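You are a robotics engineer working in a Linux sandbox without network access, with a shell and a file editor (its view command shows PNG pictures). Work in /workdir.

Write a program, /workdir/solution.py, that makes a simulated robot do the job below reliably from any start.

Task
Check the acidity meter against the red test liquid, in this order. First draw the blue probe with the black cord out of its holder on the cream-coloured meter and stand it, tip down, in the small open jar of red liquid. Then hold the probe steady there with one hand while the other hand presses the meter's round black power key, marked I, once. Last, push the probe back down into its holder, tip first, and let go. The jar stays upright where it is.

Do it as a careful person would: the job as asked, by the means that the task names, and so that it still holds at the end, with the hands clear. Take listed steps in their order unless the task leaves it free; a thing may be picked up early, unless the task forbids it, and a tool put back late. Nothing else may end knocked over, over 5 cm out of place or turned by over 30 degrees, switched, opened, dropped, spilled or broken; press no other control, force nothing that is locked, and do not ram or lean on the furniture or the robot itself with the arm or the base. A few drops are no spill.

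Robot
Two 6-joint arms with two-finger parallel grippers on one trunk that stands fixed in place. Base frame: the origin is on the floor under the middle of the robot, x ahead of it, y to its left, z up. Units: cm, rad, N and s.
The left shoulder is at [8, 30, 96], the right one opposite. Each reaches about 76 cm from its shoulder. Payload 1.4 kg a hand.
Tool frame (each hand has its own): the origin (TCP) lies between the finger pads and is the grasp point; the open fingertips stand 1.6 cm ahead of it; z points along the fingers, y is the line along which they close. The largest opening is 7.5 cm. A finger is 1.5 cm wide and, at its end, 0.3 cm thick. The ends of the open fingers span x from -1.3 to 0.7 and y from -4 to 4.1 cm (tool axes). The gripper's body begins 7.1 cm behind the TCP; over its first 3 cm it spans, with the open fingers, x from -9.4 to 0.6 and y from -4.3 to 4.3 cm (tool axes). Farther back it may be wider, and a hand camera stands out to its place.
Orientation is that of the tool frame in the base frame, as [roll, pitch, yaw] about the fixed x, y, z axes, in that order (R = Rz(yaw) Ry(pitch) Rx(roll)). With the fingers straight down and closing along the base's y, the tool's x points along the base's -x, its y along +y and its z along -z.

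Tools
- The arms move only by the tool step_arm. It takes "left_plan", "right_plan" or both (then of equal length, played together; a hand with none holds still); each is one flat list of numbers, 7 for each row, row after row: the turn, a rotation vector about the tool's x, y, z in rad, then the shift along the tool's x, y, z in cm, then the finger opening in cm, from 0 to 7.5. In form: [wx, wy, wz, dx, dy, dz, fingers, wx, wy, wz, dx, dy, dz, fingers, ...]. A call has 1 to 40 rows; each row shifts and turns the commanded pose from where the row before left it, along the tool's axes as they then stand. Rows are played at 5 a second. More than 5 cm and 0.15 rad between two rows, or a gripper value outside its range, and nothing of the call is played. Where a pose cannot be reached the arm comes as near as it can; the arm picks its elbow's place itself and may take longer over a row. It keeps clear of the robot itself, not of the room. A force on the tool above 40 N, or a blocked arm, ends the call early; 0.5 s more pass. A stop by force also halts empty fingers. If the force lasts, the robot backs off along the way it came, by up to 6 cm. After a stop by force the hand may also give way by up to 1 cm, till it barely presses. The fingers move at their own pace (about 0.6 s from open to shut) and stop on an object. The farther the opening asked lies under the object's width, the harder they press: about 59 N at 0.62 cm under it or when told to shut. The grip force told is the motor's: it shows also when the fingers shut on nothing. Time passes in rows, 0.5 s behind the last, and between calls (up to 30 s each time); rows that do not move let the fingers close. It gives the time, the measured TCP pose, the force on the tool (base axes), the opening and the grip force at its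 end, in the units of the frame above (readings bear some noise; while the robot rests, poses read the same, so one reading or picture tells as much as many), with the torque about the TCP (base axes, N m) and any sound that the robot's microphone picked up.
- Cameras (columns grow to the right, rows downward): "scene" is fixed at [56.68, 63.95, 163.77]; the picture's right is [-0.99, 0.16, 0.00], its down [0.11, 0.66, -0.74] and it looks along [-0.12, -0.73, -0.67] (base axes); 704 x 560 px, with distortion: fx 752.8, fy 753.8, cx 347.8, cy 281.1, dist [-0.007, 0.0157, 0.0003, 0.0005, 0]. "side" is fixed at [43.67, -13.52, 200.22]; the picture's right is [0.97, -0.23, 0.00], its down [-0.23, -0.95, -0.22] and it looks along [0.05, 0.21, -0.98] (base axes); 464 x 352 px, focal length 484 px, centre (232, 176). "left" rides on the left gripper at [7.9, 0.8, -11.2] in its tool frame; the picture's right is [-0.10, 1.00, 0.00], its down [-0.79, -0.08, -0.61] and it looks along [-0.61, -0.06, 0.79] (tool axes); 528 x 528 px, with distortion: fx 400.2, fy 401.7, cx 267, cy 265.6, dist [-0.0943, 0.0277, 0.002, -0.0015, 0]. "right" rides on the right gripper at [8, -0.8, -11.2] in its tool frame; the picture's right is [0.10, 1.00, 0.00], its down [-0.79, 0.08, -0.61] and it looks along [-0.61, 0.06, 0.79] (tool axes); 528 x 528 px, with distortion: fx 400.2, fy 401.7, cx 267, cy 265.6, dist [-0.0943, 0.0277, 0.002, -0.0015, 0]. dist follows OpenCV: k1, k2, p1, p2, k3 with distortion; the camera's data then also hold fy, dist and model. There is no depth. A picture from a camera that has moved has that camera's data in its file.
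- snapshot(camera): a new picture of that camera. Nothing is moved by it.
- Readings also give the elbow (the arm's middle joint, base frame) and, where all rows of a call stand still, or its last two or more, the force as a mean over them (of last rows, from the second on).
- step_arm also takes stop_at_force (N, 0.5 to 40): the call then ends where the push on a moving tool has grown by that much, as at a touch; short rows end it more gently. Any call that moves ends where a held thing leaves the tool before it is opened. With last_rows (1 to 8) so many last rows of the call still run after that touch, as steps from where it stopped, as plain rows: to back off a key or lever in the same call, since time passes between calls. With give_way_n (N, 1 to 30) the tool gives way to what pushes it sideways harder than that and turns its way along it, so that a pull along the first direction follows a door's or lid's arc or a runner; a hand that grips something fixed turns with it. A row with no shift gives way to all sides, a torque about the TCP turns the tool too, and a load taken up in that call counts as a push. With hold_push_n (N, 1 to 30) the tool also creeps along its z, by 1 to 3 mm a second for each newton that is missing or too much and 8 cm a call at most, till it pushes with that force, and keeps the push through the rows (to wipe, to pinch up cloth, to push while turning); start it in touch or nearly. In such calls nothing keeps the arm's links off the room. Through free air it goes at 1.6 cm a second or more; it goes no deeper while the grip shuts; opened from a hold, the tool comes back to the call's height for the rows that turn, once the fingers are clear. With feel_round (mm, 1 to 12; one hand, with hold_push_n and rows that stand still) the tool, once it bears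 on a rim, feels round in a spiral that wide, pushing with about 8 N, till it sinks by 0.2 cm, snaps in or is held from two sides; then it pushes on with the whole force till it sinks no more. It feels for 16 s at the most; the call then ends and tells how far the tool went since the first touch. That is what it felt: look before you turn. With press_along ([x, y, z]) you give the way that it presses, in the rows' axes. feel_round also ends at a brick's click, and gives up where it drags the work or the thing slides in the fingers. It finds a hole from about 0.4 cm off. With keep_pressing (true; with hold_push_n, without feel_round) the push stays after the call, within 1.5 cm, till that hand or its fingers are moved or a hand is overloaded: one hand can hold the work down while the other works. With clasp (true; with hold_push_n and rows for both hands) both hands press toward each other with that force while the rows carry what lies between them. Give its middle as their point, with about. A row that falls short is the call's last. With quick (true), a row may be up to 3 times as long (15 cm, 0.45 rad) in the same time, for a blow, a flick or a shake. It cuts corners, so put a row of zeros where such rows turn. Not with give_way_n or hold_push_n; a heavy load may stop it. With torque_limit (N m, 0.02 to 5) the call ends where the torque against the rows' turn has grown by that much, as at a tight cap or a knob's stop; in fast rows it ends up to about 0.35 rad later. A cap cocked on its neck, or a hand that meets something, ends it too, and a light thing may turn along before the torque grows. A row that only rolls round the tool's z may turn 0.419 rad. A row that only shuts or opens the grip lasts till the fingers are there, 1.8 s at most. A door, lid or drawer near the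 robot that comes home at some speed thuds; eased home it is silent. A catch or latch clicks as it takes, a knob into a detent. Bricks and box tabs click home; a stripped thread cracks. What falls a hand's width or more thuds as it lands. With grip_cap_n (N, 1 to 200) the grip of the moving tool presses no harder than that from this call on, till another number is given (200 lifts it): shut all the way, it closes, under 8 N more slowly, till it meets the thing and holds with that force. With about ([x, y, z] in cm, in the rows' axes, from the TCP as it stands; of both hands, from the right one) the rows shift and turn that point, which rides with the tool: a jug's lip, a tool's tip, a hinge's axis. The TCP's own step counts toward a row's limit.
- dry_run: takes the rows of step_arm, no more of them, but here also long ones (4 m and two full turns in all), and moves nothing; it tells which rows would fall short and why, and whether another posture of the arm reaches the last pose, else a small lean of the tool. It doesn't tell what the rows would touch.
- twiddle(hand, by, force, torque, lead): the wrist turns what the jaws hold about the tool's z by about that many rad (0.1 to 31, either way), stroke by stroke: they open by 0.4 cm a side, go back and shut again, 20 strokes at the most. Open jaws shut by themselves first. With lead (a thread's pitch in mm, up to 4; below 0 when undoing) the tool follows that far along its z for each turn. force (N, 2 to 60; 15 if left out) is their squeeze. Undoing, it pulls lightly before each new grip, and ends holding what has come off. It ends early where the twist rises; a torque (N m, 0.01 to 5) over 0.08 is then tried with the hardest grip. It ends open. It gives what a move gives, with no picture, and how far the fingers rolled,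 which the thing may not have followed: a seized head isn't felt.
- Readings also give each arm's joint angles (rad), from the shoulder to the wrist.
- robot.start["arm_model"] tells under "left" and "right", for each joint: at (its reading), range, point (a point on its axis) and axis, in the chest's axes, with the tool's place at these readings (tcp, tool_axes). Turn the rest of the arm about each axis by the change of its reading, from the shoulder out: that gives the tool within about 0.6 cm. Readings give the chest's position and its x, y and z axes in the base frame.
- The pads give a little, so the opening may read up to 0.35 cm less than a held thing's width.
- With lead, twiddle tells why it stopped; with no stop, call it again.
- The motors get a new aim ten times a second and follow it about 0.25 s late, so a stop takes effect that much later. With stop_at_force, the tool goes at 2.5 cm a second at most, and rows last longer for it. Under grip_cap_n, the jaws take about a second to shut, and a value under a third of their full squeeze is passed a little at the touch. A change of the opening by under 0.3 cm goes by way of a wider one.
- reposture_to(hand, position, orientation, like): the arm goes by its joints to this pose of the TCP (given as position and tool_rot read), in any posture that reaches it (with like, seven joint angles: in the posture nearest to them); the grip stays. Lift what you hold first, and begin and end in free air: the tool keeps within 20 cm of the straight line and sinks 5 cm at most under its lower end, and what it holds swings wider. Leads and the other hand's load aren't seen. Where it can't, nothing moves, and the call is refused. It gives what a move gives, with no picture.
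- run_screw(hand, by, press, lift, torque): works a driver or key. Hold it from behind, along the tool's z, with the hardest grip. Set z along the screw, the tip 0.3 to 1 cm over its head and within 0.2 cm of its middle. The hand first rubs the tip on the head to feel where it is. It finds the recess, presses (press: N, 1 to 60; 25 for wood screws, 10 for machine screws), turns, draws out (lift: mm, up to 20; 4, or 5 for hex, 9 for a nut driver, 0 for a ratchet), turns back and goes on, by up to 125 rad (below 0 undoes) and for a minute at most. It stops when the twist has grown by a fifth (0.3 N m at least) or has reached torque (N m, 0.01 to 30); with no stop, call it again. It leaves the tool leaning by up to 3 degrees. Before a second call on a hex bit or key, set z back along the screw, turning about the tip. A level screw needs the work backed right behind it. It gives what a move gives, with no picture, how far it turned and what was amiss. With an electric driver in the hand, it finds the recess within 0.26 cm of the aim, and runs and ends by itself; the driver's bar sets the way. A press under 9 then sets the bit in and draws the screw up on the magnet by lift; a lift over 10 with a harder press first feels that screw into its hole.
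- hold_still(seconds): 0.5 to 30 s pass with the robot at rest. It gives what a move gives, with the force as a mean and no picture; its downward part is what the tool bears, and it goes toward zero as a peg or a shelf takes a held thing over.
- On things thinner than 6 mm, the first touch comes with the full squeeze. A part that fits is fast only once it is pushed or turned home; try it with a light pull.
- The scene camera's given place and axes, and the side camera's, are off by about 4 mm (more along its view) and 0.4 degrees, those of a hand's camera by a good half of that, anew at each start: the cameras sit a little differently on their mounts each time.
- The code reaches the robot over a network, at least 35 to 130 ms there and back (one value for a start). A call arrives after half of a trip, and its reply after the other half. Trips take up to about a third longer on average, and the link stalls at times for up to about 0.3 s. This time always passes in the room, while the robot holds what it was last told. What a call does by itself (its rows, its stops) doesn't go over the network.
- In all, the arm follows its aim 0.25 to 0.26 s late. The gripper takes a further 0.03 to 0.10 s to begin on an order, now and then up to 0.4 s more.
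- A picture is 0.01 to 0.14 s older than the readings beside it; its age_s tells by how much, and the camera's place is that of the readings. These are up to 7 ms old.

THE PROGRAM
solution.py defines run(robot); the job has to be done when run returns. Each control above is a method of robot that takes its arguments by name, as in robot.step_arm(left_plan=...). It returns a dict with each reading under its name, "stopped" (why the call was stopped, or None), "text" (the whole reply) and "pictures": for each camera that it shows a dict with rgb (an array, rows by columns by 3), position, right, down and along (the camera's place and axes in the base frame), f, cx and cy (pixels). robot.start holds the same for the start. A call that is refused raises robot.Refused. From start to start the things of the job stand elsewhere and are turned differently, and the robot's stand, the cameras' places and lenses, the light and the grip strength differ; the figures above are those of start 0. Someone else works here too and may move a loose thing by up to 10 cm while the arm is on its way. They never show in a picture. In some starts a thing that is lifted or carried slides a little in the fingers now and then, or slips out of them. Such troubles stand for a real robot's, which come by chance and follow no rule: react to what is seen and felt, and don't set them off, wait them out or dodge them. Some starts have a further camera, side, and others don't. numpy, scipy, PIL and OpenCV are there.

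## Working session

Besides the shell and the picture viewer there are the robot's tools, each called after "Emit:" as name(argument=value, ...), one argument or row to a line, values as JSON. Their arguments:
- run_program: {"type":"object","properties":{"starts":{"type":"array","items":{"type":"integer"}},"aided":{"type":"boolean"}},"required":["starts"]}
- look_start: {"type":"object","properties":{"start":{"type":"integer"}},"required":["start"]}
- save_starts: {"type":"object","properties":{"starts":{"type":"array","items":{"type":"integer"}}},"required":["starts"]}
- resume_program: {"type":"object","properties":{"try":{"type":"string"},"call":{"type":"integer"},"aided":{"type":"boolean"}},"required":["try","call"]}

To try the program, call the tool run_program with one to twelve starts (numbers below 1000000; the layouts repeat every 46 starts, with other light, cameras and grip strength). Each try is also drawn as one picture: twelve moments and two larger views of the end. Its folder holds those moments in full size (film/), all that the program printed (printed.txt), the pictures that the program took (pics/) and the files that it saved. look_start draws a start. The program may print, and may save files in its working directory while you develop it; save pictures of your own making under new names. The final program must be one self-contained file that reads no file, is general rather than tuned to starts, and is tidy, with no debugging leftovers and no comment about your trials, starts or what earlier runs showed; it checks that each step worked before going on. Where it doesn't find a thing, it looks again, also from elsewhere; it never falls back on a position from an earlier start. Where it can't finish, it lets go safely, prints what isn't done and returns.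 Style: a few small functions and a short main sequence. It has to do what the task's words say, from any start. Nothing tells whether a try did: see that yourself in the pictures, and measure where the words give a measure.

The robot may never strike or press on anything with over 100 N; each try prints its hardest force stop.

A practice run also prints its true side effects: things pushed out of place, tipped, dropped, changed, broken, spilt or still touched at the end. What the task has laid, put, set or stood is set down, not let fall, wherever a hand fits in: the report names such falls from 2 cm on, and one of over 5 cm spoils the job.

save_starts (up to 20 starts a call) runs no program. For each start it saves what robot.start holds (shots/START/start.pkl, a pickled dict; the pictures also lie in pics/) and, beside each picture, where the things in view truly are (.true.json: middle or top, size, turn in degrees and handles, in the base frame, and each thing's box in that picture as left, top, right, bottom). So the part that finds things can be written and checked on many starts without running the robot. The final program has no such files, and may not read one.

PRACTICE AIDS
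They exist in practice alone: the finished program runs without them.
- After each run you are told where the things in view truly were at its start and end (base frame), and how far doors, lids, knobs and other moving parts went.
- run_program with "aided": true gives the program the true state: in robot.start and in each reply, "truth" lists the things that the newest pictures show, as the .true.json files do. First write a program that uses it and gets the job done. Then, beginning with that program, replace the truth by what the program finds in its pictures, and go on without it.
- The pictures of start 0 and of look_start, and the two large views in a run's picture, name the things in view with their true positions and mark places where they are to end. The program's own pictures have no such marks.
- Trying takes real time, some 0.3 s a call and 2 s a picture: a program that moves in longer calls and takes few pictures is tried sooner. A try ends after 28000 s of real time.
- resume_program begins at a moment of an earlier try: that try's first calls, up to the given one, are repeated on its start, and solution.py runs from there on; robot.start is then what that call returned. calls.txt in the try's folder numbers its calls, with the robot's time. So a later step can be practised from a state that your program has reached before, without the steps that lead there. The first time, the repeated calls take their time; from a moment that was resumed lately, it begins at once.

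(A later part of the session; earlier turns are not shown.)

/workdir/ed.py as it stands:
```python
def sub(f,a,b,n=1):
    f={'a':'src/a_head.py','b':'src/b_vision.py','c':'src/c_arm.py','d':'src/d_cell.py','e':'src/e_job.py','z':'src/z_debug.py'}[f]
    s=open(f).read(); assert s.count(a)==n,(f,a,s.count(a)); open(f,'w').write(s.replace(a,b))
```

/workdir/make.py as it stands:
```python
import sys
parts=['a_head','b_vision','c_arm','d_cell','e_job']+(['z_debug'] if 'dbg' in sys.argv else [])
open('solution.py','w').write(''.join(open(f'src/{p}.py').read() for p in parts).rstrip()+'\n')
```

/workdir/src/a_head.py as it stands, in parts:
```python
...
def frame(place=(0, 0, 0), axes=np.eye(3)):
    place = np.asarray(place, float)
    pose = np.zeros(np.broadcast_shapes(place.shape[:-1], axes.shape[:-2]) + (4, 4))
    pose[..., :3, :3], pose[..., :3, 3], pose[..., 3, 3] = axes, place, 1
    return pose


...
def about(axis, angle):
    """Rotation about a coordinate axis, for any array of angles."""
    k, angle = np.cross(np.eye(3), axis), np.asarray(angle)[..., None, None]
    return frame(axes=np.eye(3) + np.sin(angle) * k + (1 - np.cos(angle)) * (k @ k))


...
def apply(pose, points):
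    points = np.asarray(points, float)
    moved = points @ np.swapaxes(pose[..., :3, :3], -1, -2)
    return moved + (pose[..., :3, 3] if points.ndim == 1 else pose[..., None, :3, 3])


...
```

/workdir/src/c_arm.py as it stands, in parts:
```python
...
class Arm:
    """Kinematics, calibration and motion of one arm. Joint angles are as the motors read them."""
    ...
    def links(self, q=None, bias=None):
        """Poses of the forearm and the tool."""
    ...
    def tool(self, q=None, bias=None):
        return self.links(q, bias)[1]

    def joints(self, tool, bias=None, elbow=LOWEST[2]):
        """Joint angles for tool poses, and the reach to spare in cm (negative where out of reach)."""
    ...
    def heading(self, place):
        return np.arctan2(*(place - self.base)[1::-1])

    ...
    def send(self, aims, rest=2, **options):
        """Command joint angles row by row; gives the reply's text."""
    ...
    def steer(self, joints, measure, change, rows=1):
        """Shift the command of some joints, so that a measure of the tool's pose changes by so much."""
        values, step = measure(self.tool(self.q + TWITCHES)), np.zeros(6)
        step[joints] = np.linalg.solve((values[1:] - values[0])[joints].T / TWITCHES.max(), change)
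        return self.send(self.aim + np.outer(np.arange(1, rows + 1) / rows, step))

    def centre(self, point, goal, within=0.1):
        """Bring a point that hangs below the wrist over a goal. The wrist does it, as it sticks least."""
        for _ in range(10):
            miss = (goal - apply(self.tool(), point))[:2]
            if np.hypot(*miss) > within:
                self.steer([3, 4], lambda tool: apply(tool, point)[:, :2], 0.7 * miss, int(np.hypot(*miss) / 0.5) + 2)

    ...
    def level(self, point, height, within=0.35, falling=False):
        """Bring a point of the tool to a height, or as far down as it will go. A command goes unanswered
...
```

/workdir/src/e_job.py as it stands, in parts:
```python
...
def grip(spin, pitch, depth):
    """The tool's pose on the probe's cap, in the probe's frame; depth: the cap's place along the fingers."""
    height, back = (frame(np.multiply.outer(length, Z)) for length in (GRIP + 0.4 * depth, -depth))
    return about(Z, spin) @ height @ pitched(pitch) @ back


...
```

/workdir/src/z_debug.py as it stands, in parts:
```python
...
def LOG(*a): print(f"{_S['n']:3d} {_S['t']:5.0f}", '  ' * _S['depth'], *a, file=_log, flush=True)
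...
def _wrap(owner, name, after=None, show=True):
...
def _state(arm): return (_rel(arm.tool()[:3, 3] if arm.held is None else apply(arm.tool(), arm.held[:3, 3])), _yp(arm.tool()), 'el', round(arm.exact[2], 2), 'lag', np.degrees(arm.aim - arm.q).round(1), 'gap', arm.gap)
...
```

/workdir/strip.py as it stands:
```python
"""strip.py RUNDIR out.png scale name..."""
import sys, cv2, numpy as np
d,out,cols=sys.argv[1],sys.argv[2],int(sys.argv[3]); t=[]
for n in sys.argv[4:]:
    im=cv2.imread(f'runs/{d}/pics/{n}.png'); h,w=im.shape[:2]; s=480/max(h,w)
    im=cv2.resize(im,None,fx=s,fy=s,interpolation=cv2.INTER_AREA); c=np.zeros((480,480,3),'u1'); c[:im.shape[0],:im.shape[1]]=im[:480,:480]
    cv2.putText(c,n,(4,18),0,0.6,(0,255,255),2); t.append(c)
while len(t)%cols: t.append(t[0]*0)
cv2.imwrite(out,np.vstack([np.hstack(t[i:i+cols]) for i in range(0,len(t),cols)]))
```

```bash
cd /workdir && for r in 034_start1015 036_start1107 036_start1131 038_start1157; do echo "=== $r"; awk '/stand_in_holder/{p=1} p' runs/$r/log.txt | grep -E "steer|follow|held|enter_holder|TROUBLE|tip" | cut -c1-150 | head -42; done
```

```text
=== 034_start1015
176   322          follow l [-55.34  41.85  24.51] [20. 61.  3.] el 1.43 lag [-0.5 -0.  -0.7  0.4 -0.6 -0.5] gap 7.5 err [-0.22  0.    0.07]
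178   333          follow r [-0.96 -0.07 11.24] [ 18. -22.   1.] el 0.78 lag [-0.3  1.3 -2.1  0.1  0.  -0.2] gap 1.43 err [-0.1   0.06 -0.54]
179   340            follow l [-13.58  10.51  13.92] [-42.  31.   0.] el 0.79 lag [-0.4  1.1 -1.   0.  -0.2  0.2] gap 7.5 err [-0.02  0.18  0.34]
179   340      enter_holder right
183   340          probe [-2.09 -0.81 18.69] tip [-0.95 -0.34 11.29] tilt 9.5 [0.52 0.96 0.71 0.67] 
183   340          held [-0.89  0.01 12.7 ] pitch -13 gap 1.43
184   342             steer r [3, 4] [-0.56 -0.23 12.33] [ 18. -25.   1.] el 0.77 lag [-0.2  0.9 -1.4 -0.2 -0.1 -0.3] gap 1.43
185   344             steer r [1] [-0.49 -0.25 12.3 ] [ 18. -25.   1.] el 0.77 lag [-0.2  1.3 -1.6  0.3 -0.2 -0.2] gap 1.43
186   346             steer r [1] [-0.46 -0.2  11.51] [ 18. -25.   1.] el 0.77 lag [-0.2  1.3 -1.7  0.4 -0.2 -0.2] gap 1.43
187   347             steer r [1] [-0.4  -0.2  10.58] [ 18. -24.   1.] el 0.77 lag [-0.1  1.2 -1.6  0.2 -0.1 -0.3] gap 1.43
188   349             steer r [1] [-0.36 -0.18 10.05] [ 18. -23.   1.] el 0.77 lag [-0.1  1.2 -1.5  0.3 -0.1 -0.3] gap 1.43
189   350             steer r [1] [-0.31 -0.12  9.34] [ 18. -23.   1.] el 0.77 lag [-0.2  1.  -1.5  0.5 -0.1 -0.2] gap 1.43
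190   352             steer r [3, 4] [-0.41 -0.07  8.94] [ 18. -23.   1.] el 0.77 lag [-0.2  1.  -1.8  1.3 -0.4 -0.2] gap 1.43
191   353             steer r [3, 4] [-0.5  -0.1   8.56] [ 18. -22.   0.] el 0.77 lag [-0.1  1.  -1.8  1.1 -0.1 -0.2] gap 1.43
195   353          probe [-1.52 -0.58 16.02] tip [-0.45 -0.18  8.61] tilt 8.7 [0.52 1.   0.46 0.73] 
195   353          held [-0.91  0.06 12.72] pitch -13 gap 1.43
196   356             steer r [3, 4] [-0.51 -0.1   8.37] [ 19. -21.   0.] el 0.77 lag [-0.2  0.9 -1.7  0.9 -0.1 -0.1] gap 1.43
197   357           steer r [1] [-0.53 -0.09  7.68] [ 19. -21.   0.] el 0.77 lag [-0.1  0.9 -1.5  0.5 -0.  -0.1] gap 1.43
198   359           steer r [1] [-0.53 -0.    7.09] [ 19. -20.   0.] el 0.77 lag [-0.2  1.  -1.4  0.5  0.1 -0.1] gap 1.43
199   360           steer r [1] [-0.46 -0.03  6.49] [ 19. -20.   0.] el 0.76 lag [-0.2  0.7 -1.1  0.4  0.  -0.1] gap 1.43
203   360        probe [-1.32 -0.29 14.  ] tip [-0.47  0.03  6.56] tilt 7.0 [0.52 0.79 0.25 0.67] 
203   360        held [-0.88  0.1  12.7 ] pitch -13 gap 1.43
204   365        follow r [-0.33  0.13  2.49] [ 19. -16.   0.] el 0.67 lag [-0.2  1.  -1.9  1.3  0.1  0. ] gap 1.43 err [-0.11  0.03 -0.31]
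205   367         steer r [1] [-0.43  0.13  1.92] [ 19. -15.   0.] el 0.67 lag [-0.2  1.1 -1.6  0.6  0.   0. ] gap 1.43
206   368         steer r [1] [-0.47  0.07  1.  ] [ 19. -14.   0.] el 0.67 lag [-0.2  1.  -1.6  0.6  0.   0. ] gap 1.43
210   368      probe [0.13 0.28 8.56] tip [2.59 1.19 1.54] tilt 20.5 [0.27 0.08 0.   0.71] 
210   368      held [ 0.1   0.03 12.98] pitch 6 gap 1.43
211   371         steer r [1] [-0.43  0.1   1.36] [ 19. -14.   0.] el 0.66 lag [-0.1  1.  -1.3  0.7  0.2 -0. ] gap 1.43
212   372         steer r [1] [-0.39  0.14  1.37] [ 19. -14.   0.] el 0.65 lag [-0.2  1.  -0.9  0.5  0.1  0. ] gap 1.43
213   374         steer r [1] [-0.35  0.15  1.35] [ 19. -15.   0.] el 0.66 lag [-0.2  1.4 -1.   1.  -0.  -0. ] gap 1.43
214   375         steer r [1] [-0.26  0.21  1.31] [ 19. -15.   0.] el 0.64 lag [-0.2  1.3 -0.3  0.9  0.1 -0. ] gap 1.43
218   375      probe [-0.52  0.11  8.45] tip [-0.32  0.25  0.96] tilt 1.8 [0.29 0.35 0.   0.29] 
218   375      held [-0.87  0.06 12.71] pitch -13 gap 1.43
220   385        follow r [-6.14 -1.7  17.63] [ 19. -14.   0.] el 1.16 lag [ 0.  -0.8 -0.5  0.1  0.1 -0.1] gap 4.53 err [-0.07  0.11 -0.92]
224   385      probe [-0.2   0.17  8.48] tip [-0.17  0.17  0.98] tilt 0.2 [0.06 0.4  0.   0.56] 
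224   385      probe [-34.5    8.05   7.9 ] tip [-34.55   8.02   0.4 ] tilt 0.4 [0.   0.   0.   0.38] 
226   397        follow r [-54.71 -38.18  25.37] [-17.  57.  -1.] el 1.45 lag [ 0.1  0.2 -0.7  0.9  0.1 -0.1] gap 4.53 err [-0.14  0.06 -0.23]
227   403        follow l [-55.25  42.05  24.57] [20. 62.  3.] el 1.43 lag [-0.8 -0.6  0.4  0.2 -0.6 -1. ] gap 7.5 err [-0.19  0.22 -0.04]
229   403      probe [-0.17  0.17  8.55] tip [-0.12  0.23  1.05] tilt 0.6 [0.46 0.54] 
229   403      probe [-34.6    8.04   7.9 ] tip [-34.98   8.18   0.41] tilt 3.1 [0.06 0.33] 
=== 036_start1107
172   317          follow l [-54.8   42.25  24.43] [19. 61.  3.] el 1.44 lag [ 0.3 -0.1 -0.9  0.6  0.1 -0.2] gap 7.51 err [-0.12 -0.01 -0.03]
174   328          follow r [-0.87 -0.3  11.26] [ 18. -24.   1.] el 0.78 lag [-0.2  1.3 -2.  -0.2 -0.5  0. ] gap 1.42 err [-0.04 -0.04 -0.54]
175   334            follow l [-17.78   8.89  15.43] [-32.  33.   1.] el 1.07 lag [-0.3  1.2 -1.3  0.5 -0.  -0.3] gap 7.51 err [-0.    0.09  0.24]
175   334      enter_holder right
179   334          probe [-2.31 -0.84 18.67] tip [-1.03 -0.38 11.29] tilt 10.5 [0.52 0.94 0.94 0.  ] 
179   334          held [-0.54  0.04 12.38] pitch -14 gap 1.42
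180   337             steer r [3, 4] [-0.63 -0.24 13.03] [ 18. -28.   1.] el 0.78 lag [-0.1  1.2 -2.  -0.2 -0.5  0. ] gap 1.42
181   339             steer r [3, 4] [-0.53 -0.18 13.89] [ 18. -30.   1.] el 0.79 lag [-0.1  1.3 -2.2 -0.1 -0.4 -0. ] gap 1.42
182   340             steer r [1] [-0.45 -0.15 13.72] [ 18. -30.   1.] el 0.78 lag [-0.2  1.4 -1.9  0.1 -0.6  0.1] gap 1.42
183   342             steer r [1] [-0.4  -0.12 13.38] [ 18. -30.   1.] el 0.78 lag [-0.2  1.7 -2.   0.5 -0.6 -0. ] gap 1.42
184   343             steer r [1] [-0.42 -0.13 12.66] [ 18. -29.   1.] el 0.79 lag [-0.1  2.  -2.5  0.4 -0.4  0.1] gap 1.42
185   345             steer r [1] [-0.3  -0.04 11.19] [ 18. -28.   1.] el 0.79 lag [-0.2  1.3 -2.2  0.3 -0.5  0.1] gap 1.42
186   347             steer r [1] [-0.25 -0.06 10.76] [ 18. -28.   1.] el 0.79 lag [-0.1  1.5 -2.2  0.4 -0.3  0. ] gap 1.42
187   348             steer r [1] [-0.22 -0.02 10.31] [ 18. -28.   1.] el 0.79 lag [-0.1  1.7 -2.1  0.4 -0.4  0.1] gap 1.42
188   350             steer r [1] [-0.16  0.01  9.05] [ 18. -27.   1.] el 0.78 lag [-0.2  1.2 -1.9  0.2 -0.5  0.1] gap 1.42
189   352             steer r [3, 4] [-0.29 -0.05  8.18] [ 18. -25.   1.] el 0.78 lag [-0.2  1.  -1.5  0.6 -0.5  0.1] gap 1.42
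190   353             steer r [3, 4] [-0.34 -0.11  7.64] [ 18. -24.   0.] el 0.77 lag [-0.1  0.9 -1.3  0.7 -0.5  0.1] gap 1.42
191   354             steer r [3, 4] [-0.41 -0.08  7.47] [ 19. -23.   0.] el 0.77 lag [-0.1  0.9 -1.4  1.  -0.2  0.1] gap 1.42
195   354          probe [-1.55 -0.61 14.78] tip [-0.31 -0.2   7.39] tilt 10.0 [0.5  0.85 1.   0.21] 
195   354          held [-0.51  0.18 12.51] pitch -13 gap 1.42
196   358             steer r [1] [-0.33 -0.15  7.4 ] [ 19. -23.   0.] el 0.77 lag [-0.1 -0.1 -1.4  1.  -0.2  0.1] gap 1.42
197   360             steer r [1] [-0.44 -0.14  7.79] [ 19. -23.   0.] el 0.78 lag [-0.1 -0.5 -1.6  0.5 -0.3  0. ] gap 1.42
198   362             steer r [1] [-0.52 -0.27  9.26] [ 19. -24.   0.] el 0.78 lag [-0.   0.  -2.   0.5 -0.  -0. ] gap 1.42
199   363             steer r [3, 4] [-0.53 -0.15  9.25] [ 19. -24.   0.] el 0.78 lag [-0.2 -0.1 -1.9  0.3 -0.7  0. ] gap 1.42
203   363          probe [-1.99 -0.56 16.66] tip [-0.66 -0.09  9.3 ] tilt 10.9 [0.5  0.94 0.94 0.  ] 
203   363          held [-0.45  0.12 12.5 ] pitch -13 gap 1.42
204   366           steer r [1] [-0.62 -0.17  9.23] [ 19. -24.   0.] el 0.78 lag [-0.1  0.5 -1.9  0.1 -0.5  0.1] gap 1.42
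205   367           steer r [1] [-0.63 -0.1   9.2 ] [ 19. -24.   0.] el 0.78 lag [-0.2  1.  -1.8  0.1 -0.6  0.1] gap 1.42
206   369           steer r [1] [-0.61 -0.12  9.14] [ 19. -24.   0.] el 0.78 lag [-0.1  1.5 -1.9  0.2 -0.2  0.1] gap 1.42
207   371           steer r [1] [-0.55 -0.13  8.07] [ 19. -24.   0.] el 0.78 lag [-0.   1.2 -1.7  0.2 -0.2  0.1] gap 1.42
208   372           steer r [1] [-0.56 -0.08  7.83] [ 19. -23.   0.] el 0.78 lag [-0.1  1.5 -1.7  0.2 -0.2  0.1] gap 1.42
209   374           steer r [1] [-0.44  0.    7.16] [ 19. -23.   0.] el 0.77 lag [-0.1  1.1 -1.1  0.3 -0.2  0.1] gap 1.42
210   376           steer r [1] [-0.45 -0.02  7.05] [ 19. -23.   0.] el 0.77 lag [-0.1  1.5 -1.2  0.3 -0.2  0. ] gap 1.42
211   377           steer r [1] [-0.46  0.05  6.77] [ 19. -23.   0.] el 0.77 lag [-0.1  1.6 -1.3  0.5 -0.1  0. ] gap 1.42
212   379           steer r [1] [-0.39  0.01  6.49] [ 19. -23.   0.] el 0.77 lag [-0.1  1.4 -1.2  0.8 -0.2  0. ] gap 1.42
216   379        probe [-1.56 -0.37 13.93] tip [-0.37  0.04  6.54] tilt 9.7 [0.5  0.75 0.85 0.  ] 
216   379        held [-0.43  0.15 12.49] pitch -13 gap 1.42
217   385        follow r [-0.43 -0.12  2.67] [ 19. -16.   0.] el 0.62 lag [-0.2  1.6 -2.6  1.3 -0.2  0.3] gap 1.42 err [-0.14 -0.07 -0.13]
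218   386         steer r [1] [-0.43 -0.13  2.37] [ 19. -16.   0.] el 0.61 lag [-0.2  1.7 -2.   0.7 -0.4  0.4] gap 1.42
219   388         steer r [1] [-0.48 -0.17  1.31] [ 19. -15.   0.] el 0.61 lag [-0.2  1.4 -1.9  0.7 -0.3  0.4] gap 1.42
220   389         steer r [1] [-0.53 -0.2   1.24] [ 19. -15.   0.] el 0.61 lag [-0.2  1.7 -2.   0.4 -0.3  0.4] gap 1.42
221   391         steer r [1] [-0.57 -0.19  0.88] [ 19. -14.   0.] el 0.62 lag [-0.2  1.9 -2.2  0.5 -0.3  0.3] gap 1.42
=== 036_start1131
185   341          follow l [-54.5   43.6   25.58] [18. 55. -1.] el 1.43 lag [ 0.1 -0.3 -0.4  0.4 -0.1 -0.1] gap 7.5 err [-0.07  0.01  0.12]
186   350          follow r [-0.48 -0.13 11.95] [ 17. -26.   0.] el 0.78 lag [-0.1  0.8 -0.4 -1.1 -0.2  0.1] gap 1.41 err [ 0.04 -0.11  0.06]
187   357            follow l [-14.64  10.46  13.47] [-39.  32.   1.] el 0.78 lag [-0.1  0.2  0.5 -0.9  0.1  0.1] gap 7.5 err [ 0.05 -0.1   0.16]
187   357      enter_holder right
191   357          probe [-1.91 -0.58 19.57] tip [-0.33 -0.05 12.25] tilt 12.9 [0.54 0.94 0.96 0.1 ] 
191   357          held [-1.11 -0.37 12.25] pitch -13 gap 1.41
192   360             steer r [1] [-0.39 -0.06 11.99] [ 17. -26.   0.] el 0.77 lag [-0.1  0.9 -0.3 -0.9 -0.2  0.1] gap 1.41
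193   361             steer r [1] [-0.32 -0.06 11.32] [ 17. -25.   0.] el 0.77 lag [-0.   0.9 -0.3 -0.8 -0.2  0.1] gap 1.41
194   363             steer r [1] [-0.32 -0.02 10.51] [ 18. -25.  -0.] el 0.78 lag [-0.   1.  -0.4 -0.8 -0.1  0.1] gap 1.41
195   365             steer r [1] [-0.26  0.03  9.72] [ 17. -24.  -0.] el 0.78 lag [-0.1  0.9 -0.5 -0.5 -0.2  0.1] gap 1.41
196   366             steer r [3, 4] [-0.28  0.07  9.71] [ 17. -24.  -0.] el 0.78 lag [-0.1  0.9 -0.5 -0.3 -0.6  0.1] gap 1.41
200   366          probe [-1.57 -0.43 16.99] tip [-0.18  0.03  9.64] tilt 11.2 [0.56 0.92 0.94 0.12] 
200   366          held [-1.08 -0.33 12.25] pitch -13 gap 1.41
201   369             steer r [3, 4] [-0.31  0.01  9.49] [ 18. -24.  -0.] el 0.78 lag [ 0.   0.8 -0.5 -0.  -0.1  0.1] gap 1.41
202   371           steer r [1] [-0.39  0.02  9.07] [ 18. -23.  -0.] el 0.78 lag [-0.1  1.4 -0.9 -0.1 -0.3  0.1] gap 1.41
203   372           steer r [1] [-0.37  0.01  8.16] [ 18. -22.  -0.] el 0.78 lag [-0.   1.3 -0.8 -0.3 -0.2  0.1] gap 1.41
204   374           steer r [1] [-0.32  0.05  7.38] [ 18. -22.  -0.] el 0.78 lag [-0.   1.1 -0.6 -0.4 -0.3  0.1] gap 1.41
205   376           steer r [1] [-0.31  0.05  7.09] [ 18. -22.  -0.] el 0.78 lag [-0.1  1.5 -0.9  0.1 -0.3  0.1] gap 1.41
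206   377           steer r [1] [-0.26  0.06  6.65] [ 18. -22.  -0.] el 0.78 lag [-0.1  1.3 -0.8  0.3 -0.4  0.1] gap 1.41
210   377        probe [-1.3  -0.16 13.95] tip [-0.2   0.22  6.54] tilt 9.0 [0.58 0.81 0.83 0.17] 
210   377        held [-1.08 -0.39 12.27] pitch -13 gap 1.41
211   383        follow r [-0.22  0.01  2.65] [ 18. -15.  -0.] el 0.62 lag [ 0.   1.3 -1.5 -0.   0.1  0.1] gap 1.41 err [-0.01 -0.18 -0.13]
212   385         steer r [1] [-0.29 -0.02  1.87] [ 18. -14.  -0.] el 0.62 lag [ 0.   1.4 -1.8  0.  -0.   0.2] gap 1.41
213   387         steer r [1] [-0.25  0.03  1.43] [ 18. -14.  -0.] el 0.61 lag [-0.   1.2 -1.2  0.  -0.   0.2] gap 1.41
214   388         steer r [1] [-0.28  0.03  1.33] [ 18. -14.  -0.] el 0.61 lag [-0.   1.5 -1.3  0.  -0.1  0.1] gap 1.41
215   390         steer r [1] [-0.22  0.05  1.03] [ 18. -14.  -0.] el 0.6 lag [-0.   1.2 -0.8  0.  -0.1  0.1] gap 1.41
219   390      probe [-0.28  0.08  8.47] tip [-0.2   0.2   0.97] tilt 1.1 [0.29 0.38 0.42 0.12] 
219   390      held [-1.11 -0.35 12.26] pitch -13 gap 1.41
221   401        follow r [-5.94 -2.23 17.89] [ 18. -13.  -0.] el 1.13 lag [ 0.3 -0.6 -0.2 -0.3  0.4 -0.1] gap 4.51 err [-0.   -0.11 -0.57]
225   401      probe [-0.11  0.16  8.44] tip [-0.16  0.27  0.94] tilt 1.0 [0.06 0.4  0.42 0.52] 
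225   401      probe [-34.19  14.35   7.79] tip [-33.15  14.45   0.37] tilt 8.0 [0.   0.   0.06 0.5 ] 
227   412        follow r [-55.42 -37.76  26.05] [-18.  56.  -1.] el 1.43 lag [-0.2  0.   0.5 -0.  -0.2 -0. ] gap 4.51 err [-0.34  0.12  0.12]
228   419        follow l [-54.77  43.37  25.47] [18. 56. -1.] el 1.45 lag [-0.1  0.1 -0.4  0.8 -0.2 -0.2] gap 7.5 err [-0.16  0.01 -0.13]
230   419      probe [-0.1   0.19  8.46] tip [-0.13  0.3   0.96] tilt 0.9 [0.42 0.52] 
230   419      probe [-34.33  14.69   7.83] tip [-34.92  15.96   0.46] tilt 10.8 [0.04 0.33] 
=== 038_start1157
162   318          follow l [-54.45  44.11  26.02] [17. 54. -2.] el 1.43 lag [ 0.2  0.1 -0.7  0.5 -0.1  0.2] gap 7.5 err [-0.16 -0.12  0.1 ]
163   327          follow r [-0.48 -0.2  11.42] [ 17. -20.   1.] el 0.78 lag [-0.   1.1 -2.2  0.4  0.3 -0.1] gap 1.43 err [-0.06 -0.14 -0.41]
164   334            follow l [-17.66   9.03  15.29] [-28.  33.   1.] el 0.86 lag [-0.2  0.3  0.4 -0.7 -0.  -0.1] gap 7.5 err [0.14 0.04 0.26]
164   334      enter_holder right
167   334          probe [-1.81 -0.61 19.06] tip [-0.64 -0.16 11.67] tilt 9.7 [0.52 0.96 0.69] 
167   334          held [-0.55 -0.1  12.52] pitch -10 gap 1.43
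168   336             steer r [3, 4] [-0.29 -0.12 12.23] [ 17. -21.   1.] el 0.77 lag [-0.   0.9 -1.8 -0.3  0.1 -0.1] gap 1.43
169   338             steer r [1] [-0.22 -0.12 12.  ] [ 17. -21.   1.] el 0.76 lag [-0.   1.1 -1.5 -0.4  0.2 -0.1] gap 1.43
170   339             steer r [1] [-0.18 -0.12 11.74] [ 17. -21.   1.] el 0.77 lag [ 0.1  1.5 -1.7 -0.1  0.3 -0.2] gap 1.43
171   341             steer r [1] [-0.11 -0.11 11.16] [ 17. -21.   1.] el 0.77 lag [ 0.   1.5 -1.6  0.1  0.2 -0.1] gap 1.43
172   342             steer r [1] [-0.05 -0.09 10.02] [ 17. -20.   1.] el 0.76 lag [ 0.   1.2 -1.4 -0.2  0.2 -0.1] gap 1.43
173   344             steer r [1] [ 0.04 -0.04  9.5 ] [ 17. -19.   1.] el 0.76 lag [ 0.   0.9 -1.1 -0.1  0.2 -0.1] gap 1.43
174   345             steer r [3, 4] [-0.08  0.    9.02] [ 17. -19.   1.] el 0.76 lag [ 0.1  0.8 -1.1  0.4  0.4 -0.2] gap 1.43
175   347             steer r [3, 4] [-0.2  -0.01  8.61] [ 17. -18.   1.] el 0.76 lag [ 0.   0.8 -1.2  0.5 -0.  -0.1] gap 1.43
178   347          probe [-1.28 -0.4  16.14] tip [-0.3  -0.07  8.71] tilt 7.9 [0.5  0.92 0.48] 
178   347          held [-0.53 -0.04 12.49] pitch -10 gap 1.43
179   349           steer r [1] [-0.15 -0.11  8.2 ] [ 17. -18.   1.] el 0.76 lag [ 0.   1.  -1.1  0.5 -0.1 -0.1] gap 1.43
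180   351           steer r [1] [-0.17 -0.07  7.55] [ 17. -17.   1.] el 0.76 lag [ 0.1  1.1 -1.3  0.5  0.2 -0.2] gap 1.43
181   352           steer r [1] [-0.15 -0.03  7.  ] [ 17. -17.   0.] el 0.76 lag [ 0.   1.2 -1.4  0.7  0.2 -0.1] gap 1.43
182   354           steer r [1] [-0.14 -0.03  6.57] [ 18. -16.   0.] el 0.76 lag [ 0.1  1.2 -1.4  0.8  0.5 -0.2] gap 1.43
185   354        probe [-1.08 -0.22 14.08] tip [-0.34  0.05  6.62] tilt 6.0 [0.52 0.81 0.33] 
185   354        held [-0.55 -0.06 12.5 ] pitch -10 gap 1.43
186   358        follow r [-0.05  0.    2.42] [ 18. -13.   1.] el 0.71 lag [ 0.1  1.2 -2.4  1.6  0.4 -0.2] gap 1.43 err [-0.08 -0.19 -0.38]
187   360         steer r [1] [-0.13 -0.03  2.05] [ 18. -12.   1.] el 0.71 lag [ 0.1  1.5 -2.4  1.2  0.6 -0.2] gap 1.43
188   361         steer r [1] [-0.14 -0.04  1.28] [ 18. -12.   1.] el 0.7 lag [ 0.1  1.3 -1.9  0.9  0.6 -0.2] gap 1.43
189   362         steer r [1] [-0.15 -0.06  0.84] [ 18. -11.   1.] el 0.7 lag [ 0.1  1.2 -2.   1.   0.6 -0.2] gap 1.43
192   362      probe [-0.34 -0.06  8.54] tip [-0.16  0.01  1.04] tilt 1.5 [0.27 0.4  0.  ] 
192   362      held [-0.61 -0.1  12.4 ] pitch -10 gap 1.43
194   372        follow r [-5.98 -2.2  17.01] [ 18. -11.   1.] el 1.22 lag [ 0.3 -0.9 -0.2  0.1  0.6 -0.1] gap 4.53 err [ 0.05 -0.09 -0.8 ]
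197   372      probe [-0.25  0.13  8.52] tip [-0.11  0.06  1.02] tilt 1.2 [0.12 0.42 0.  ] 
199   384        follow r [-54.84 -37.43  24.65] [-18.  60.  -0.] el 1.44 lag [ 0.7 -0.1 -0.4  0.9  0.4  1.1] gap 4.53 err [-0.11 -0.16 -0.15]
200   390        follow l [-53.98  44.15  25.88] [16. 54. -2.] el 1.44 lag [ 0.6 -0.4  0.1  0.7  0.4  0.6] gap 7.5 err [ 0.06 -0.13 -0.06]
201   390      TROUBLE find_jar the jar is not to be seen [0.]
201   390      probe [-0.09 -0.05  8.51] tip [-0.1  -0.01  1.01] tilt 0.4 [0.46] 
```

```bash
cd /workdir && cat > exp_centre_tail.py <<'EOF'

np.set_printoptions(precision=2, suppress=True, linewidth=200)
def run(robot):
    arm = Arm(robot, 'right', -1); arm.opening = 0
    arm.held = np.linalg.inv(grip(0, -0.25, 0)); p = arm.held[:3, 3]
    t0 = apply(arm.tool(), p); h = arm.heading(t0); R = about(Z, -h)
    def show(tag): print(tag, apply(R, apply(arm.tool(), p) - t0), 'q', arm.exact, 'lag', np.degrees(arm.aim - arm.q).round(1))
    def A(goal, within, rise):
        for _ in range(8):
            miss = (goal - apply(arm.tool(), p)) * (1, 1, 0)
            if np.linalg.norm(miss) > within:
                arm.steer([1, 2, 4], lambda tool: apply(tool, p), 0.7 * miss + rise * np.linalg.norm(miss) * Z, int(np.linalg.norm(miss) / 0.5) + 2); show('   A')
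    def B(goal, within, rise):
        for _ in range(8):
            miss = (goal - apply(arm.tool(), p)) * (1, 1, 0)
            if np.linalg.norm(miss) > within:
                step = arm.joints(frame(0.7 * miss + rise * np.linalg.norm(miss) * Z) @ arm.tool())[0] - arm.q
                arm.send(arm.aim + np.outer([0.5, 1], step)); show('   B')
    for name, method, rise in (('A', A, 0), ('B', B, 0), ('A', A, 1), ('B', B, 1)):
        for goal in ((0.6, 0.1), (0.3, -0.1), (0.5, 0), (0.0, 0.15)):
            arm.level(p, t0[2] + 1.5, 0.5); arm.level(p, t0[2] - 0.3, 0.5); show(f'{name}{rise} to {goal}')
            method(t0 + apply(about(Z, h), (*goal, 0)), 0.08, rise)
EOF
cat src/a_head.py src/b_vision.py src/c_arm.py src/d_cell.py src/e_job.py exp_centre_tail.py > solution.py
```

```text
(no output)
```

Emit:
resume_program(
  try="041_start1293",
  call=166,
)

```text
start 1293: the program ran to its end; ended at 607 s after 181 calls; force stops 0; side effects: probe is still touched; picture: runs/042_start1293/film.png
truly, at the start (base frame, cm): meter probe middle [78.5, -2.4, 98.5], turned -90.0 degrees; red buffer jar middle [45.4, -2.0, 93.7], turned 90.0 degrees; meter power key middle [74.5, -7.5, 93.4], slid to -0.0 (shut 0.0, open 0.2); probe holder top [78.5, -2.4, 90.9], turned -90.0 degrees; red screw cap middle [52.0, 19.0, 90.7], turned -90.0 degrees; yellow buffer jar middle [57.0, 40.0, 93.7], turned -90.0 degrees; yellow screw cap middle [57.0, 40.0, 97.1], turned -90.0 degrees; sample jar middle [55.0, 50.0, 93.7], turned -90.0 degrees; white screw cap middle [55.0, 50.0, 97.1], turned -90.0 degrees; tube clamp lever middle [47.4, -58.5, 101.0], turned to -0.0 degrees (shut 0.0, open 70.0); current knob middle [69.1, -33.0, 93.6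], turned to 0.0 degrees (shut 0.0, open 270.0); thumb nut middle [69.5, 30.0, 93.3], turned -90.0 degrees; supply power switch middle [69.8, -23.8, 93.5], turned to -12.0 degrees (shut -12.0, open 12.0); thumb nut middle [69.5, 22.0, 93.3], turned -90.0 degrees; green test lead middle [63.6, -46.7, 109.5]; peristaltic pump middle [56.4, -62.0, 98.2], turned -73.0 degrees
truly, at the end (base frame, cm): meter probe middle [76.4, -3.1, 106.6], turned -116.0 degrees; red buffer jar middle [45.4, -2.0, 93.7], turned 90.0 degrees; meter power key middle [74.5, -7.5, 93.4], slid to -0.0 (shut 0.0, open 0.2); probe holder top [78.3, -2.3, 90.9], turned -88.0 degrees; probe cord middle [83.5, 2.1, 96.9]; acidity meter middle [78.5, -7.9, 94.0], turned -88.0 degrees; calibration key middle [74.7, -12.5, 93.4], slid to -0.0 (shut 0.0, open 0.2); red screw cap middle [52.0, 19.0, 90.7], turned -90.0 degrees; thumb nut middle [69.5, 22.0, 93.3], turned -90.0 degrees; dial middle [90.0, 5.5, 94.8], turned to 0.0 degrees (shut 0.0, open 355.0); thumb nut middle [77.5, 22.0, 93.3], turned -90.0 degrees; parts tray middle [82.0, 12.5, 91.1], turned -86.0 degrees; stir bar middle [82.0, 13.5, 90.8], turned -30.0 degrees; stained titanium electrode middle [71.6, 26.0, 92.2], turned -90.0 degrees; cell window frame middle [73.5, 26.0, 92.4], turned -90.0 degrees; kitchen timer middle [90.0, 5.5, 91.7], turned -90.0 degrees
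truly, parts that move: meter power key slides from 0 (shut) to 2 (open) mm: -0 at the start, -0 to 0.7 on the way, -0 at the end; tube clamp lever turns from 0 (shut) to 70 (open) degrees: -0 at the start, -0 to -0 on the way, -0 at the end; current knob turns from 0 (shut) to 270 (open) degrees: 0 at the start, 0 to 0 on the way, 0 at the end; supply power switch turns from -12 (shut) to 12 (open) degrees: -12 at the start, -12 to -12 on the way, -12 at the end; pump speed knob turns from 0 (shut) to 270 (open) degrees: 135 at the start, 135 to 135 on the way, 135 at the end; calibration key slides from 0 (shut) to 2 (open) mm: -0 at the start, -0 to -0 on the way, -0 at the end; dial turns from 0 (shut) to 355 (open) degrees: 0 at the start, 0 to 0 on the way, 0 at the end
.1]
A1 to (0.3, -0.1) [ 0.76 -0.02 -0.1 ] q [ 0.37  1.16  0.68 -0.77  0.07  0.01] lag [-0.3  0.2  0.9 -0.4 -0.1 -0.1]
   A [ 0.58 -0.01 -0.81] q [ 0.37  1.16  0.71 -0.77  0.06  0.01] lag [-0.3 -1.   1.3 -0.4  0.3 -0.1]
   A [ 0.37 -0.07 -1.12] q [ 0.37  1.14  0.73 -0.77  0.07  0.01] lag [-0.3 -1.3  1.1 -0.3  0.  -0.1]
A1 to (0.5, 0) [ 0.2  -0.14 -0.12] q [ 0.37  1.12  0.74 -0.77  0.07  0.01] lag [-0.3  0.6  0.4 -0.4  0.2 -0.1]
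   A [ 0.33 -0.05 -0.17] q [ 0.37  1.13  0.73 -0.76  0.07  0.01] lag [-0.3  0.7 -0.  -0.6 -0.3 -0.2]
   A [ 0.44 -0.05 -0.15] q [ 0.37  1.14  0.72 -0.77  0.07  0.01] lag [-0.3  0.7 -0.3 -0.4 -0.1 -0.2]
   A [ 0.44 -0.04 -0.14] q [ 0.37  1.14  0.72 -0.77  0.07  0.01] lag [-0.3  0.8 -0.5 -0.5 -0.3 -0.2]
A1 to (0.0, 0.15) [0.55 0.07 0.1 ] q [ 0.37  1.15  0.71 -0.77  0.06  0.01] lag [-0.3  1.   0.1 -0.2  0.2 -0.3]
   A [ 0.24  0.14 -1.37] q [ 0.37  1.14  0.75 -0.78  0.06  0.01] lag [-0.3 -0.4 -0.5  0.4 -0.2 -0.2]
   A [ 0.06  0.06 -1.31] q [ 0.37  1.12  0.77 -0.78  0.06  0.01] lag [-0.3 -0.5 -0.6  0.5 -0.3 -0.2]
   A [ 0.04  0.16 -1.3 ] q [ 0.37  1.12  0.77 -0.78  0.05  0.01] lag [-0.3 -0.6 -0.5  0.4 -0.1 -0.2]
B1 to (0.6, 0.1) [-0.08  0.23 -0.11] q [ 0.37  1.1   0.78 -0.78  0.05  0.01] lag [-0.4  1.2 -0.8  0.4 -0.1 -0.1]
   B [0.3  0.18 0.25] q [ 0.37  1.13  0.7  -0.72  0.06  0.01] lag [-0.4  1.5 -1.7  0.7 -0.3 -0. ]
   B [0.56 0.09 0.78] q [ 0.37  1.16  0.64 -0.69  0.05  0.01] lag [-0.4  1.3 -1.1  0.5 -0.3 -0.1]
B1 to (0.3, -0.1) [ 0.72  0.13 -0.21] q [ 0.37  1.18  0.63 -0.69  0.05  0.01] lag [-0.4  1.1 -0.4  0.3 -0.  -0.2]
   B [ 0.61 -0.01 -0.9 ] q [ 0.37  1.17  0.65 -0.69  0.05  0.01] lag [-0.4 -0.3  0.5  0.1 -0.2 -0.1]
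   B [ 0.43 -0.01 -1.78] q [ 0.37  1.17  0.67 -0.7   0.05  0.01] lag [-0.5 -1.2  0.5 -0.1 -0.2 -0.1]
   B [ 0.32 -0.07 -1.37] q [ 0.37  1.15  0.69 -0.7   0.05  0.01] lag [-0.5 -1.   0.5 -0.1 -0.2 -0. ]
B1 to (0.5, 0) [ 0.07 -0.01 -0.14] q [ 0.37  1.12  0.71 -0.7   0.05  0.01] lag [-0.5  1.  -0.7  0.  -0.1 -0. ]
   B [ 0.28 -0.01  0.42] q [ 0.37  1.14  0.66 -0.67  0.05  0.01] lag [-0.5  1.7 -1.9  0.8 -0.1 -0. ]
   B [0.47 0.02 0.57] q [ 0.37  1.16  0.61 -0.65  0.05  0.01] lag [-0.5  1.5 -1.7  0.8 -0.2 -0. ]
B1 to (0.0, 0.15) [ 0.64 -0.01 -0.1 ] q [ 0.37  1.18  0.59 -0.63  0.05  0.01] lag [-0.5  0.9 -0.2  0.  -0.1 -0. ]
   B [ 0.38  0.04 -1.47] q [ 0.37  1.17  0.64 -0.65  0.05  0.01] lag [-0.4 -0.9  0.3 -0.  -0.1 -0.1]
   B [ 0.07  0.12 -1.31] q [ 0.37  1.15  0.68 -0.66  0.05  0.01] lag [-0.4 -0.8 -0.1 -0.   0.  -0.1]
```

```bash
cd /workdir && python make.py && cmp solution.py bak/tidy14.py && echo restored && cat runs/042_start1293/printed.txt | cut -c1-110 | head -50; grep -n "def centre" -A8 src/c_arm.py
```

```text
restored
A0 to (0.6, 0.1) [ 0.12 -0.02  0.16] q [ 0.37  1.12  0.75 -0.76  0.05  0.01] lag [ 0.2  0.1  0.3  0.5  0.5 -0.
   A [ 0.27  0.08 -0.54] q [ 0.37  1.13  0.73 -0.76  0.05  0.01] lag [ 0.1  0.4 -0.9  0.4  0.2 -0.3]
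   A [ 0.56  0.08 -0.41] q [ 0.37  1.15  0.7  -0.76  0.05  0.01] lag [ 0.1  0.2 -0.3  0.1  0.3 -0.3]
A0 to (0.3, -0.1) [ 0.78  0.06 -0.66] q [ 0.37  1.17  0.68 -0.76  0.05  0.01] lag [ 0.2 -0.5  0.8  0.4  0.4 -0
   A [ 0.55 -0.   -1.81] q [ 0.37  1.16  0.71 -0.76  0.06  0.01] lag [ 0.1 -1.6  1.2  0.4  0.4 -0.3]
   A [ 0.36 -0.09 -2.56] q [ 0.37  1.16  0.74 -0.77  0.06  0.01] lag [ 0.2 -2.   0.7  0.8  0.8 -0.3]
A0 to (0.5, 0) [ 0.06 -0.09 -0.07] q [ 0.37  1.11  0.75 -0.76  0.06  0.01] lag [ 0.2  0.3 -0.2  0.5  0.5 -0.3]
   A [ 0.34  0.03 -0.42] q [ 0.37  1.14  0.73 -0.76  0.06  0.01] lag [ 0.1  0.2 -0.2  0.3  0.2 -0.3]
   A [ 0.34  0.03 -0.42] q [ 0.37  1.14  0.73 -0.76  0.06  0.01] lag [ 0.1  0.6 -0.9  0.3  0.3 -0.3]
   A [ 0.51 -0.05 -0.56] q [ 0.37  1.15  0.71 -0.76  0.06  0.01] lag [ 0.1  0.3 -0.5  0.2  0.5 -0.3]
A0 to (0.0, 0.15) [ 0.68  0.06 -0.22] q [ 0.37  1.16  0.69 -0.77  0.06  0.01] lag [ 0.   0.   0.3  0.7  0.4 -0
   A [ 0.33  0.11 -1.8 ] q [ 0.37  1.15  0.74 -0.76  0.06  0.01] lag [ 0.  -1.5  0.8  0.6  0.2 -0.4]
   A [ 0.09  0.12 -2.3 ] q [ 0.37  1.14  0.76 -0.77  0.06  0.01] lag [ 0.1 -1.7  0.6  0.7  0.2 -0.5]
   A [ 0.08  0.13 -2.3 ] q [ 0.37  1.14  0.77 -0.77  0.06  0.01] lag [ 0.1 -1.9  0.8  0.7  0.2 -0.5]
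   A [-0.1   0.17 -2.45] q [ 0.37  1.13  0.78 -0.77  0.06  0.01] lag [ 0.  -1.6  0.1  0.8  0.  -0.5]
   A [-0.1   0.17 -2.44] q [ 0.37  1.13  0.78 -0.77  0.06  0.01] lag [ 0.  -1.3 -0.3  0.8  0.1 -0.5]
   A [-0.08  0.13 -2.43] q [ 0.37  1.13  0.78 -0.77  0.06  0.01] lag [ 0.1 -1.1 -0.5  0.7  0.2 -0.5]
   A [-0.09  0.14 -2.38] q [ 0.37  1.13  0.78 -0.77  0.06  0.01] lag [ 0.1 -0.8 -0.9  0.8  0.1 -0.5]
   A [-0.09  0.14 -2.36] q [ 0.37  1.13  0.78 -0.77  0.06  0.01] lag [ 0.1 -0.6 -1.2  0.7  0.1 -0.5]
B0 to (0.6, 0.1) [-0.01  0.24 -0.14] q [ 0.37  1.11  0.76 -0.76  0.05  0.01] lag [-0.   0.2  0.1  0.3  0.3 -0.
   B [ 0.43  0.18 -0.06] q [ 0.37  1.14  0.69 -0.73  0.05  0.01] lag [-0.1  0.2  0.1  0.5  0.2 -0.3]
   B [ 0.53  0.09 -0.12] q [ 0.37  1.15  0.68 -0.73  0.05  0.01] lag [-0.   0.4 -0.5  1.   0.2 -0.3]
B0 to (0.3, -0.1) [ 0.64  0.21 -0.49] q [ 0.37  1.17  0.66 -0.71  0.05  0.01] lag [-0.1 -0.   0.9 -0.   0.2 -0
   B [ 0.45  0.05 -1.57] q [ 0.37  1.16  0.7  -0.73  0.05  0.01] lag [-0.2 -0.9  1.1 -0.4  0.1 -0.2]
   B [ 0.44 -0.01 -1.65] q [ 0.37  1.16  0.7  -0.73  0.05  0.01] lag [-0.3 -1.4  1.9 -0.6  0.  -0.2]
   B [ 0.32 -0.03 -2.23] q [ 0.37  1.16  0.72 -0.74  0.05  0.01] lag [-0.3 -1.6  1.4 -0.3 -0.1 -0.1]
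B0 to (0.5, 0) [0.1  0.02 0.02] q [ 0.37  1.12  0.74 -0.75  0.05  0.01] lag [-0.3  0.4  0.5  0.   0.1 -0.2]
   B [ 0.36 -0.02 -0.51] q [ 0.37  1.14  0.71 -0.74  0.05  0.01] lag [-0.3  0.3 -0.2  0.5 -0.1 -0.2]
   B [ 0.56 -0.03 -0.43] q [ 0.37  1.16  0.68 -0.73  0.05  0.01] lag [-0.3 -0.1  0.6  0.4  0.1 -0.2]
B0 to (0.0, 0.15) [ 0.47  0.02 -0.12] q [ 0.37  1.15  0.68 -0.72  0.05  0.01] lag [-0.3  0.   0.7 -0.2  0.1 -0
   B [ 0.27  0.08 -1.3 ] q [ 0.37  1.14  0.72 -0.74  0.05  0.01] lag [-0.3 -1.1  1.1 -0.4  0.1 -0.1]
   B [ 0.17  0.11 -1.82] q [ 0.37  1.14  0.74 -0.75  0.05  0.01] lag [-0.3 -1.8  1.7 -0.7  0.1 -0.2]
   B [ 0.1   0.12 -1.96] q [ 0.37  1.14  0.75 -0.75  0.05  0.01] lag [-0.3 -2.1  2.1 -0.9  0.1 -0.2]
   B [-0.03  0.11 -2.02] q [ 0.37  1.13  0.77 -0.76  0.05  0.01] lag [-0.2 -1.9  1.6 -0.7  0.2 -0.2]
A1 to (0.6, 0.1) [-0.28  0.2   0.08] q [ 0.37  1.09  0.79 -0.77  0.05  0.01] lag [-0.4  0.5  0.7 -0.4  0.  -0.
   A [0.25 0.19 0.41] q [ 0.37  1.12  0.73 -0.77  0.06  0.01] lag [-0.4  0.5  0.2 -0.4  0.1 -0.1]
   A [0.47 0.13 0.72] q [ 0.37  1.14  0.7  -0.76  0.06  0.01] lag [-0.3  0.5  0.2 -0.8  0.3 -0.1]
   A [0.65 0.08 0.85] q [ 0.37  1.15  0.68 -0.76  0.07  0.01] lag [-0.4  0.1  0.8 -0.7 -0.  -0.1]
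A1 to (0.3, -0.1) [ 0.76 -0.02 -0.1 ] q [ 0.37  1.16  0.68 -0.77  0.07  0.01] lag [-0.3  0.2  0.9 -0.4 -0.1 -0
   A [ 0.58 -0.01 -0.81] q [ 0.37  1.16  0.71 -0.77  0.06  0.01] lag [-0.3 -1.   1.3 -0.4  0.3 -0.1]
   A [ 0.37 -0.07 -1.12] q [ 0.37  1.14  0.73 -0.77  0.07  0.01] lag [-0.3 -1.3  1.1 -0.3  0.  -0.1]
A1 to (0.5, 0) [ 0.2  -0.14 -0.12] q [ 0.37  1.12  0.74 -0.77  0.07  0.01] lag [-0.3  0.6  0.4 -0.4  0.2 -0.1]
   A [ 0.33 -0.05 -0.17] q [ 0.37  1.13  0.73 -0.76  0.07  0.01] lag [-0.3  0.7 -0.  -0.6 -0.3 -0.2]
   A [ 0.44 -0.05 -0.15] q [ 0.37  1.14  0.72 -0.77  0.07  0.01] lag [-0.3  0.7 -0.3 -0.4 -0.1 -0.2]
   A [ 0.44 -0.04 -0.14] q [ 0.37  1.14  0.72 -0.77  0.07  0.01] lag [-0.3  0.8 -0.5 -0.5 -0.3 -0.2]
A1 to (0.0, 0.15) [0.55 0.07 0.1 ] q [ 0.37  1.15  0.71 -0.77  0.06  0.01] lag [-0.3  1.   0.1 -0.2  0.2 -0.3]
   A [ 0.24  0.14 -1.37] q [ 0.37  1.14  0.75 -0.78  0.06  0.01] lag [-0.3 -0.4 -0.5  0.4 -0.2 -0.2]
   A [ 0.06  0.06 -1.31] q [ 0.37  1.12  0.77 -0.78  0.06  0.01] lag [-0.3 -0.5 -0.6  0.5 -0.3 -0.2]
   A [ 0.04  0.16 -1.3 ] q [ 0.37  1.12  0.77 -0.78  0.05  0.01] lag [-0.3 -0.6 -0.5  0.4 -0.1 -0.2]
B1 to (0.6, 0.1) [-0.08  0.23 -0.11] q [ 0.37  1.1   0.78 -0.78  0.05  0.01] lag [-0.4  1.2 -0.8  0.4 -0.1 -0.
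157:    def centre(self, point, goal, within=0.1):
158-        """Bring a point that hangs below the wrist over a goal. The wrist does it, as it sticks least."""
159-        for _ in range(10):
160-            miss = (goal - apply(self.tool(), point))[:2]
161-            if np.hypot(*miss) > within:
162-                self.steer([3, 4], lambda tool: apply(tool, point)[:, :2], 0.7 * miss, int(np.hypot(*miss) / 0.5) + 2)
163-
164-    def lower(self, by):
165-        """Command the tool down by the shoulder alone: near the bench that leaves its place as it is."""
```

```bash
cd /workdir && cat > edit15.py <<'EOF'
from ed import sub
sub('c', '''        """Bring a point that hangs below the wrist over a goal. The wrist does it, as it sticks least."""
        for _ in range(10):
            miss = (goal - apply(self.tool(), point))[:2]
            if np.hypot(*miss) > within:
                self.steer([3, 4], lambda tool: apply(tool, point)[:, :2], 0.7 * miss, int(np.hypot(*miss) / 0.5) + 2)
''', '''        """Bring a point of the tool over a goal. The wrist does it, as it sticks least. A point nearly level with
        the wrist needs the whole arm, which is sent upward too, as it sags when its joints reverse."""
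        for _ in range(10):
            place = apply(self.tool(), point)
            miss, far = (goal - place)[:2], np.hypot(*(goal - place)[:2])
            if far < within:
                return
            if apply(self.links()[0], WRIST)[2] - place[2] > 8:
                self.steer([3, 4], lambda tool: apply(tool, point)[:, :2], 0.7 * miss, int(far / 0.5) + 2)
            else:
                step = self.joints(frame(np.r_[0.7 * miss, 1.5 * far]) @ self.tool())[0] - self.q
                self.send(self.aim + np.outer((0.5, 1), step))
''')
sub('c', '''UPPER, FORE, CRANK = 26.4, np.hypot(6, 24.5), np.arctan2(6, 24.5)
''', '''WRIST = (-6, 0, 24.5)  # from the elbow
UPPER, FORE, CRANK = 26.4, np.linalg.norm(WRIST), np.arctan2(-WRIST[0], WRIST[2])
''')
sub('c', "forearm @ frame((-6, 0, 24.5)) @", "forearm @ frame(WRIST) @")
sub('c', "(-6, 0, 18, 3.5), (-6, 0, 24.5, 4.5)])", "(-6, 0, 18, 3.5), (*WRIST, 4.5)])")
EOF
python edit15.py && cat >> src/z_debug.py <<'EOF'
_wrap(Arm, 'centre', lambda r, arm, *a: LOG('   centred', arm.name[0], *_state(arm)), False)
EOF
python strip.py 041_start1315 o.png 4 172_right 181_right 186_right 200_right 173_left 182_left 187_left 201_left 174_scene 183_scene 188_scene 202_scene; export OMP_NUM_THREADS=1 OPENBLAS_NUM_THREADS=1; timeout 300 python mock.py 3 0
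```

```text
cleared 189 3 [78.5 -2.4] [-34.1   7.9] swap t 307 pics 102 cpu 10 gap 0.5 cost 142.1 []
no side
cleared 128 0 [68.5 -2.4] [-15.6  16.3]      t 199 pics 72 cpu 10 gap 0.6 cost 20.8 []
```

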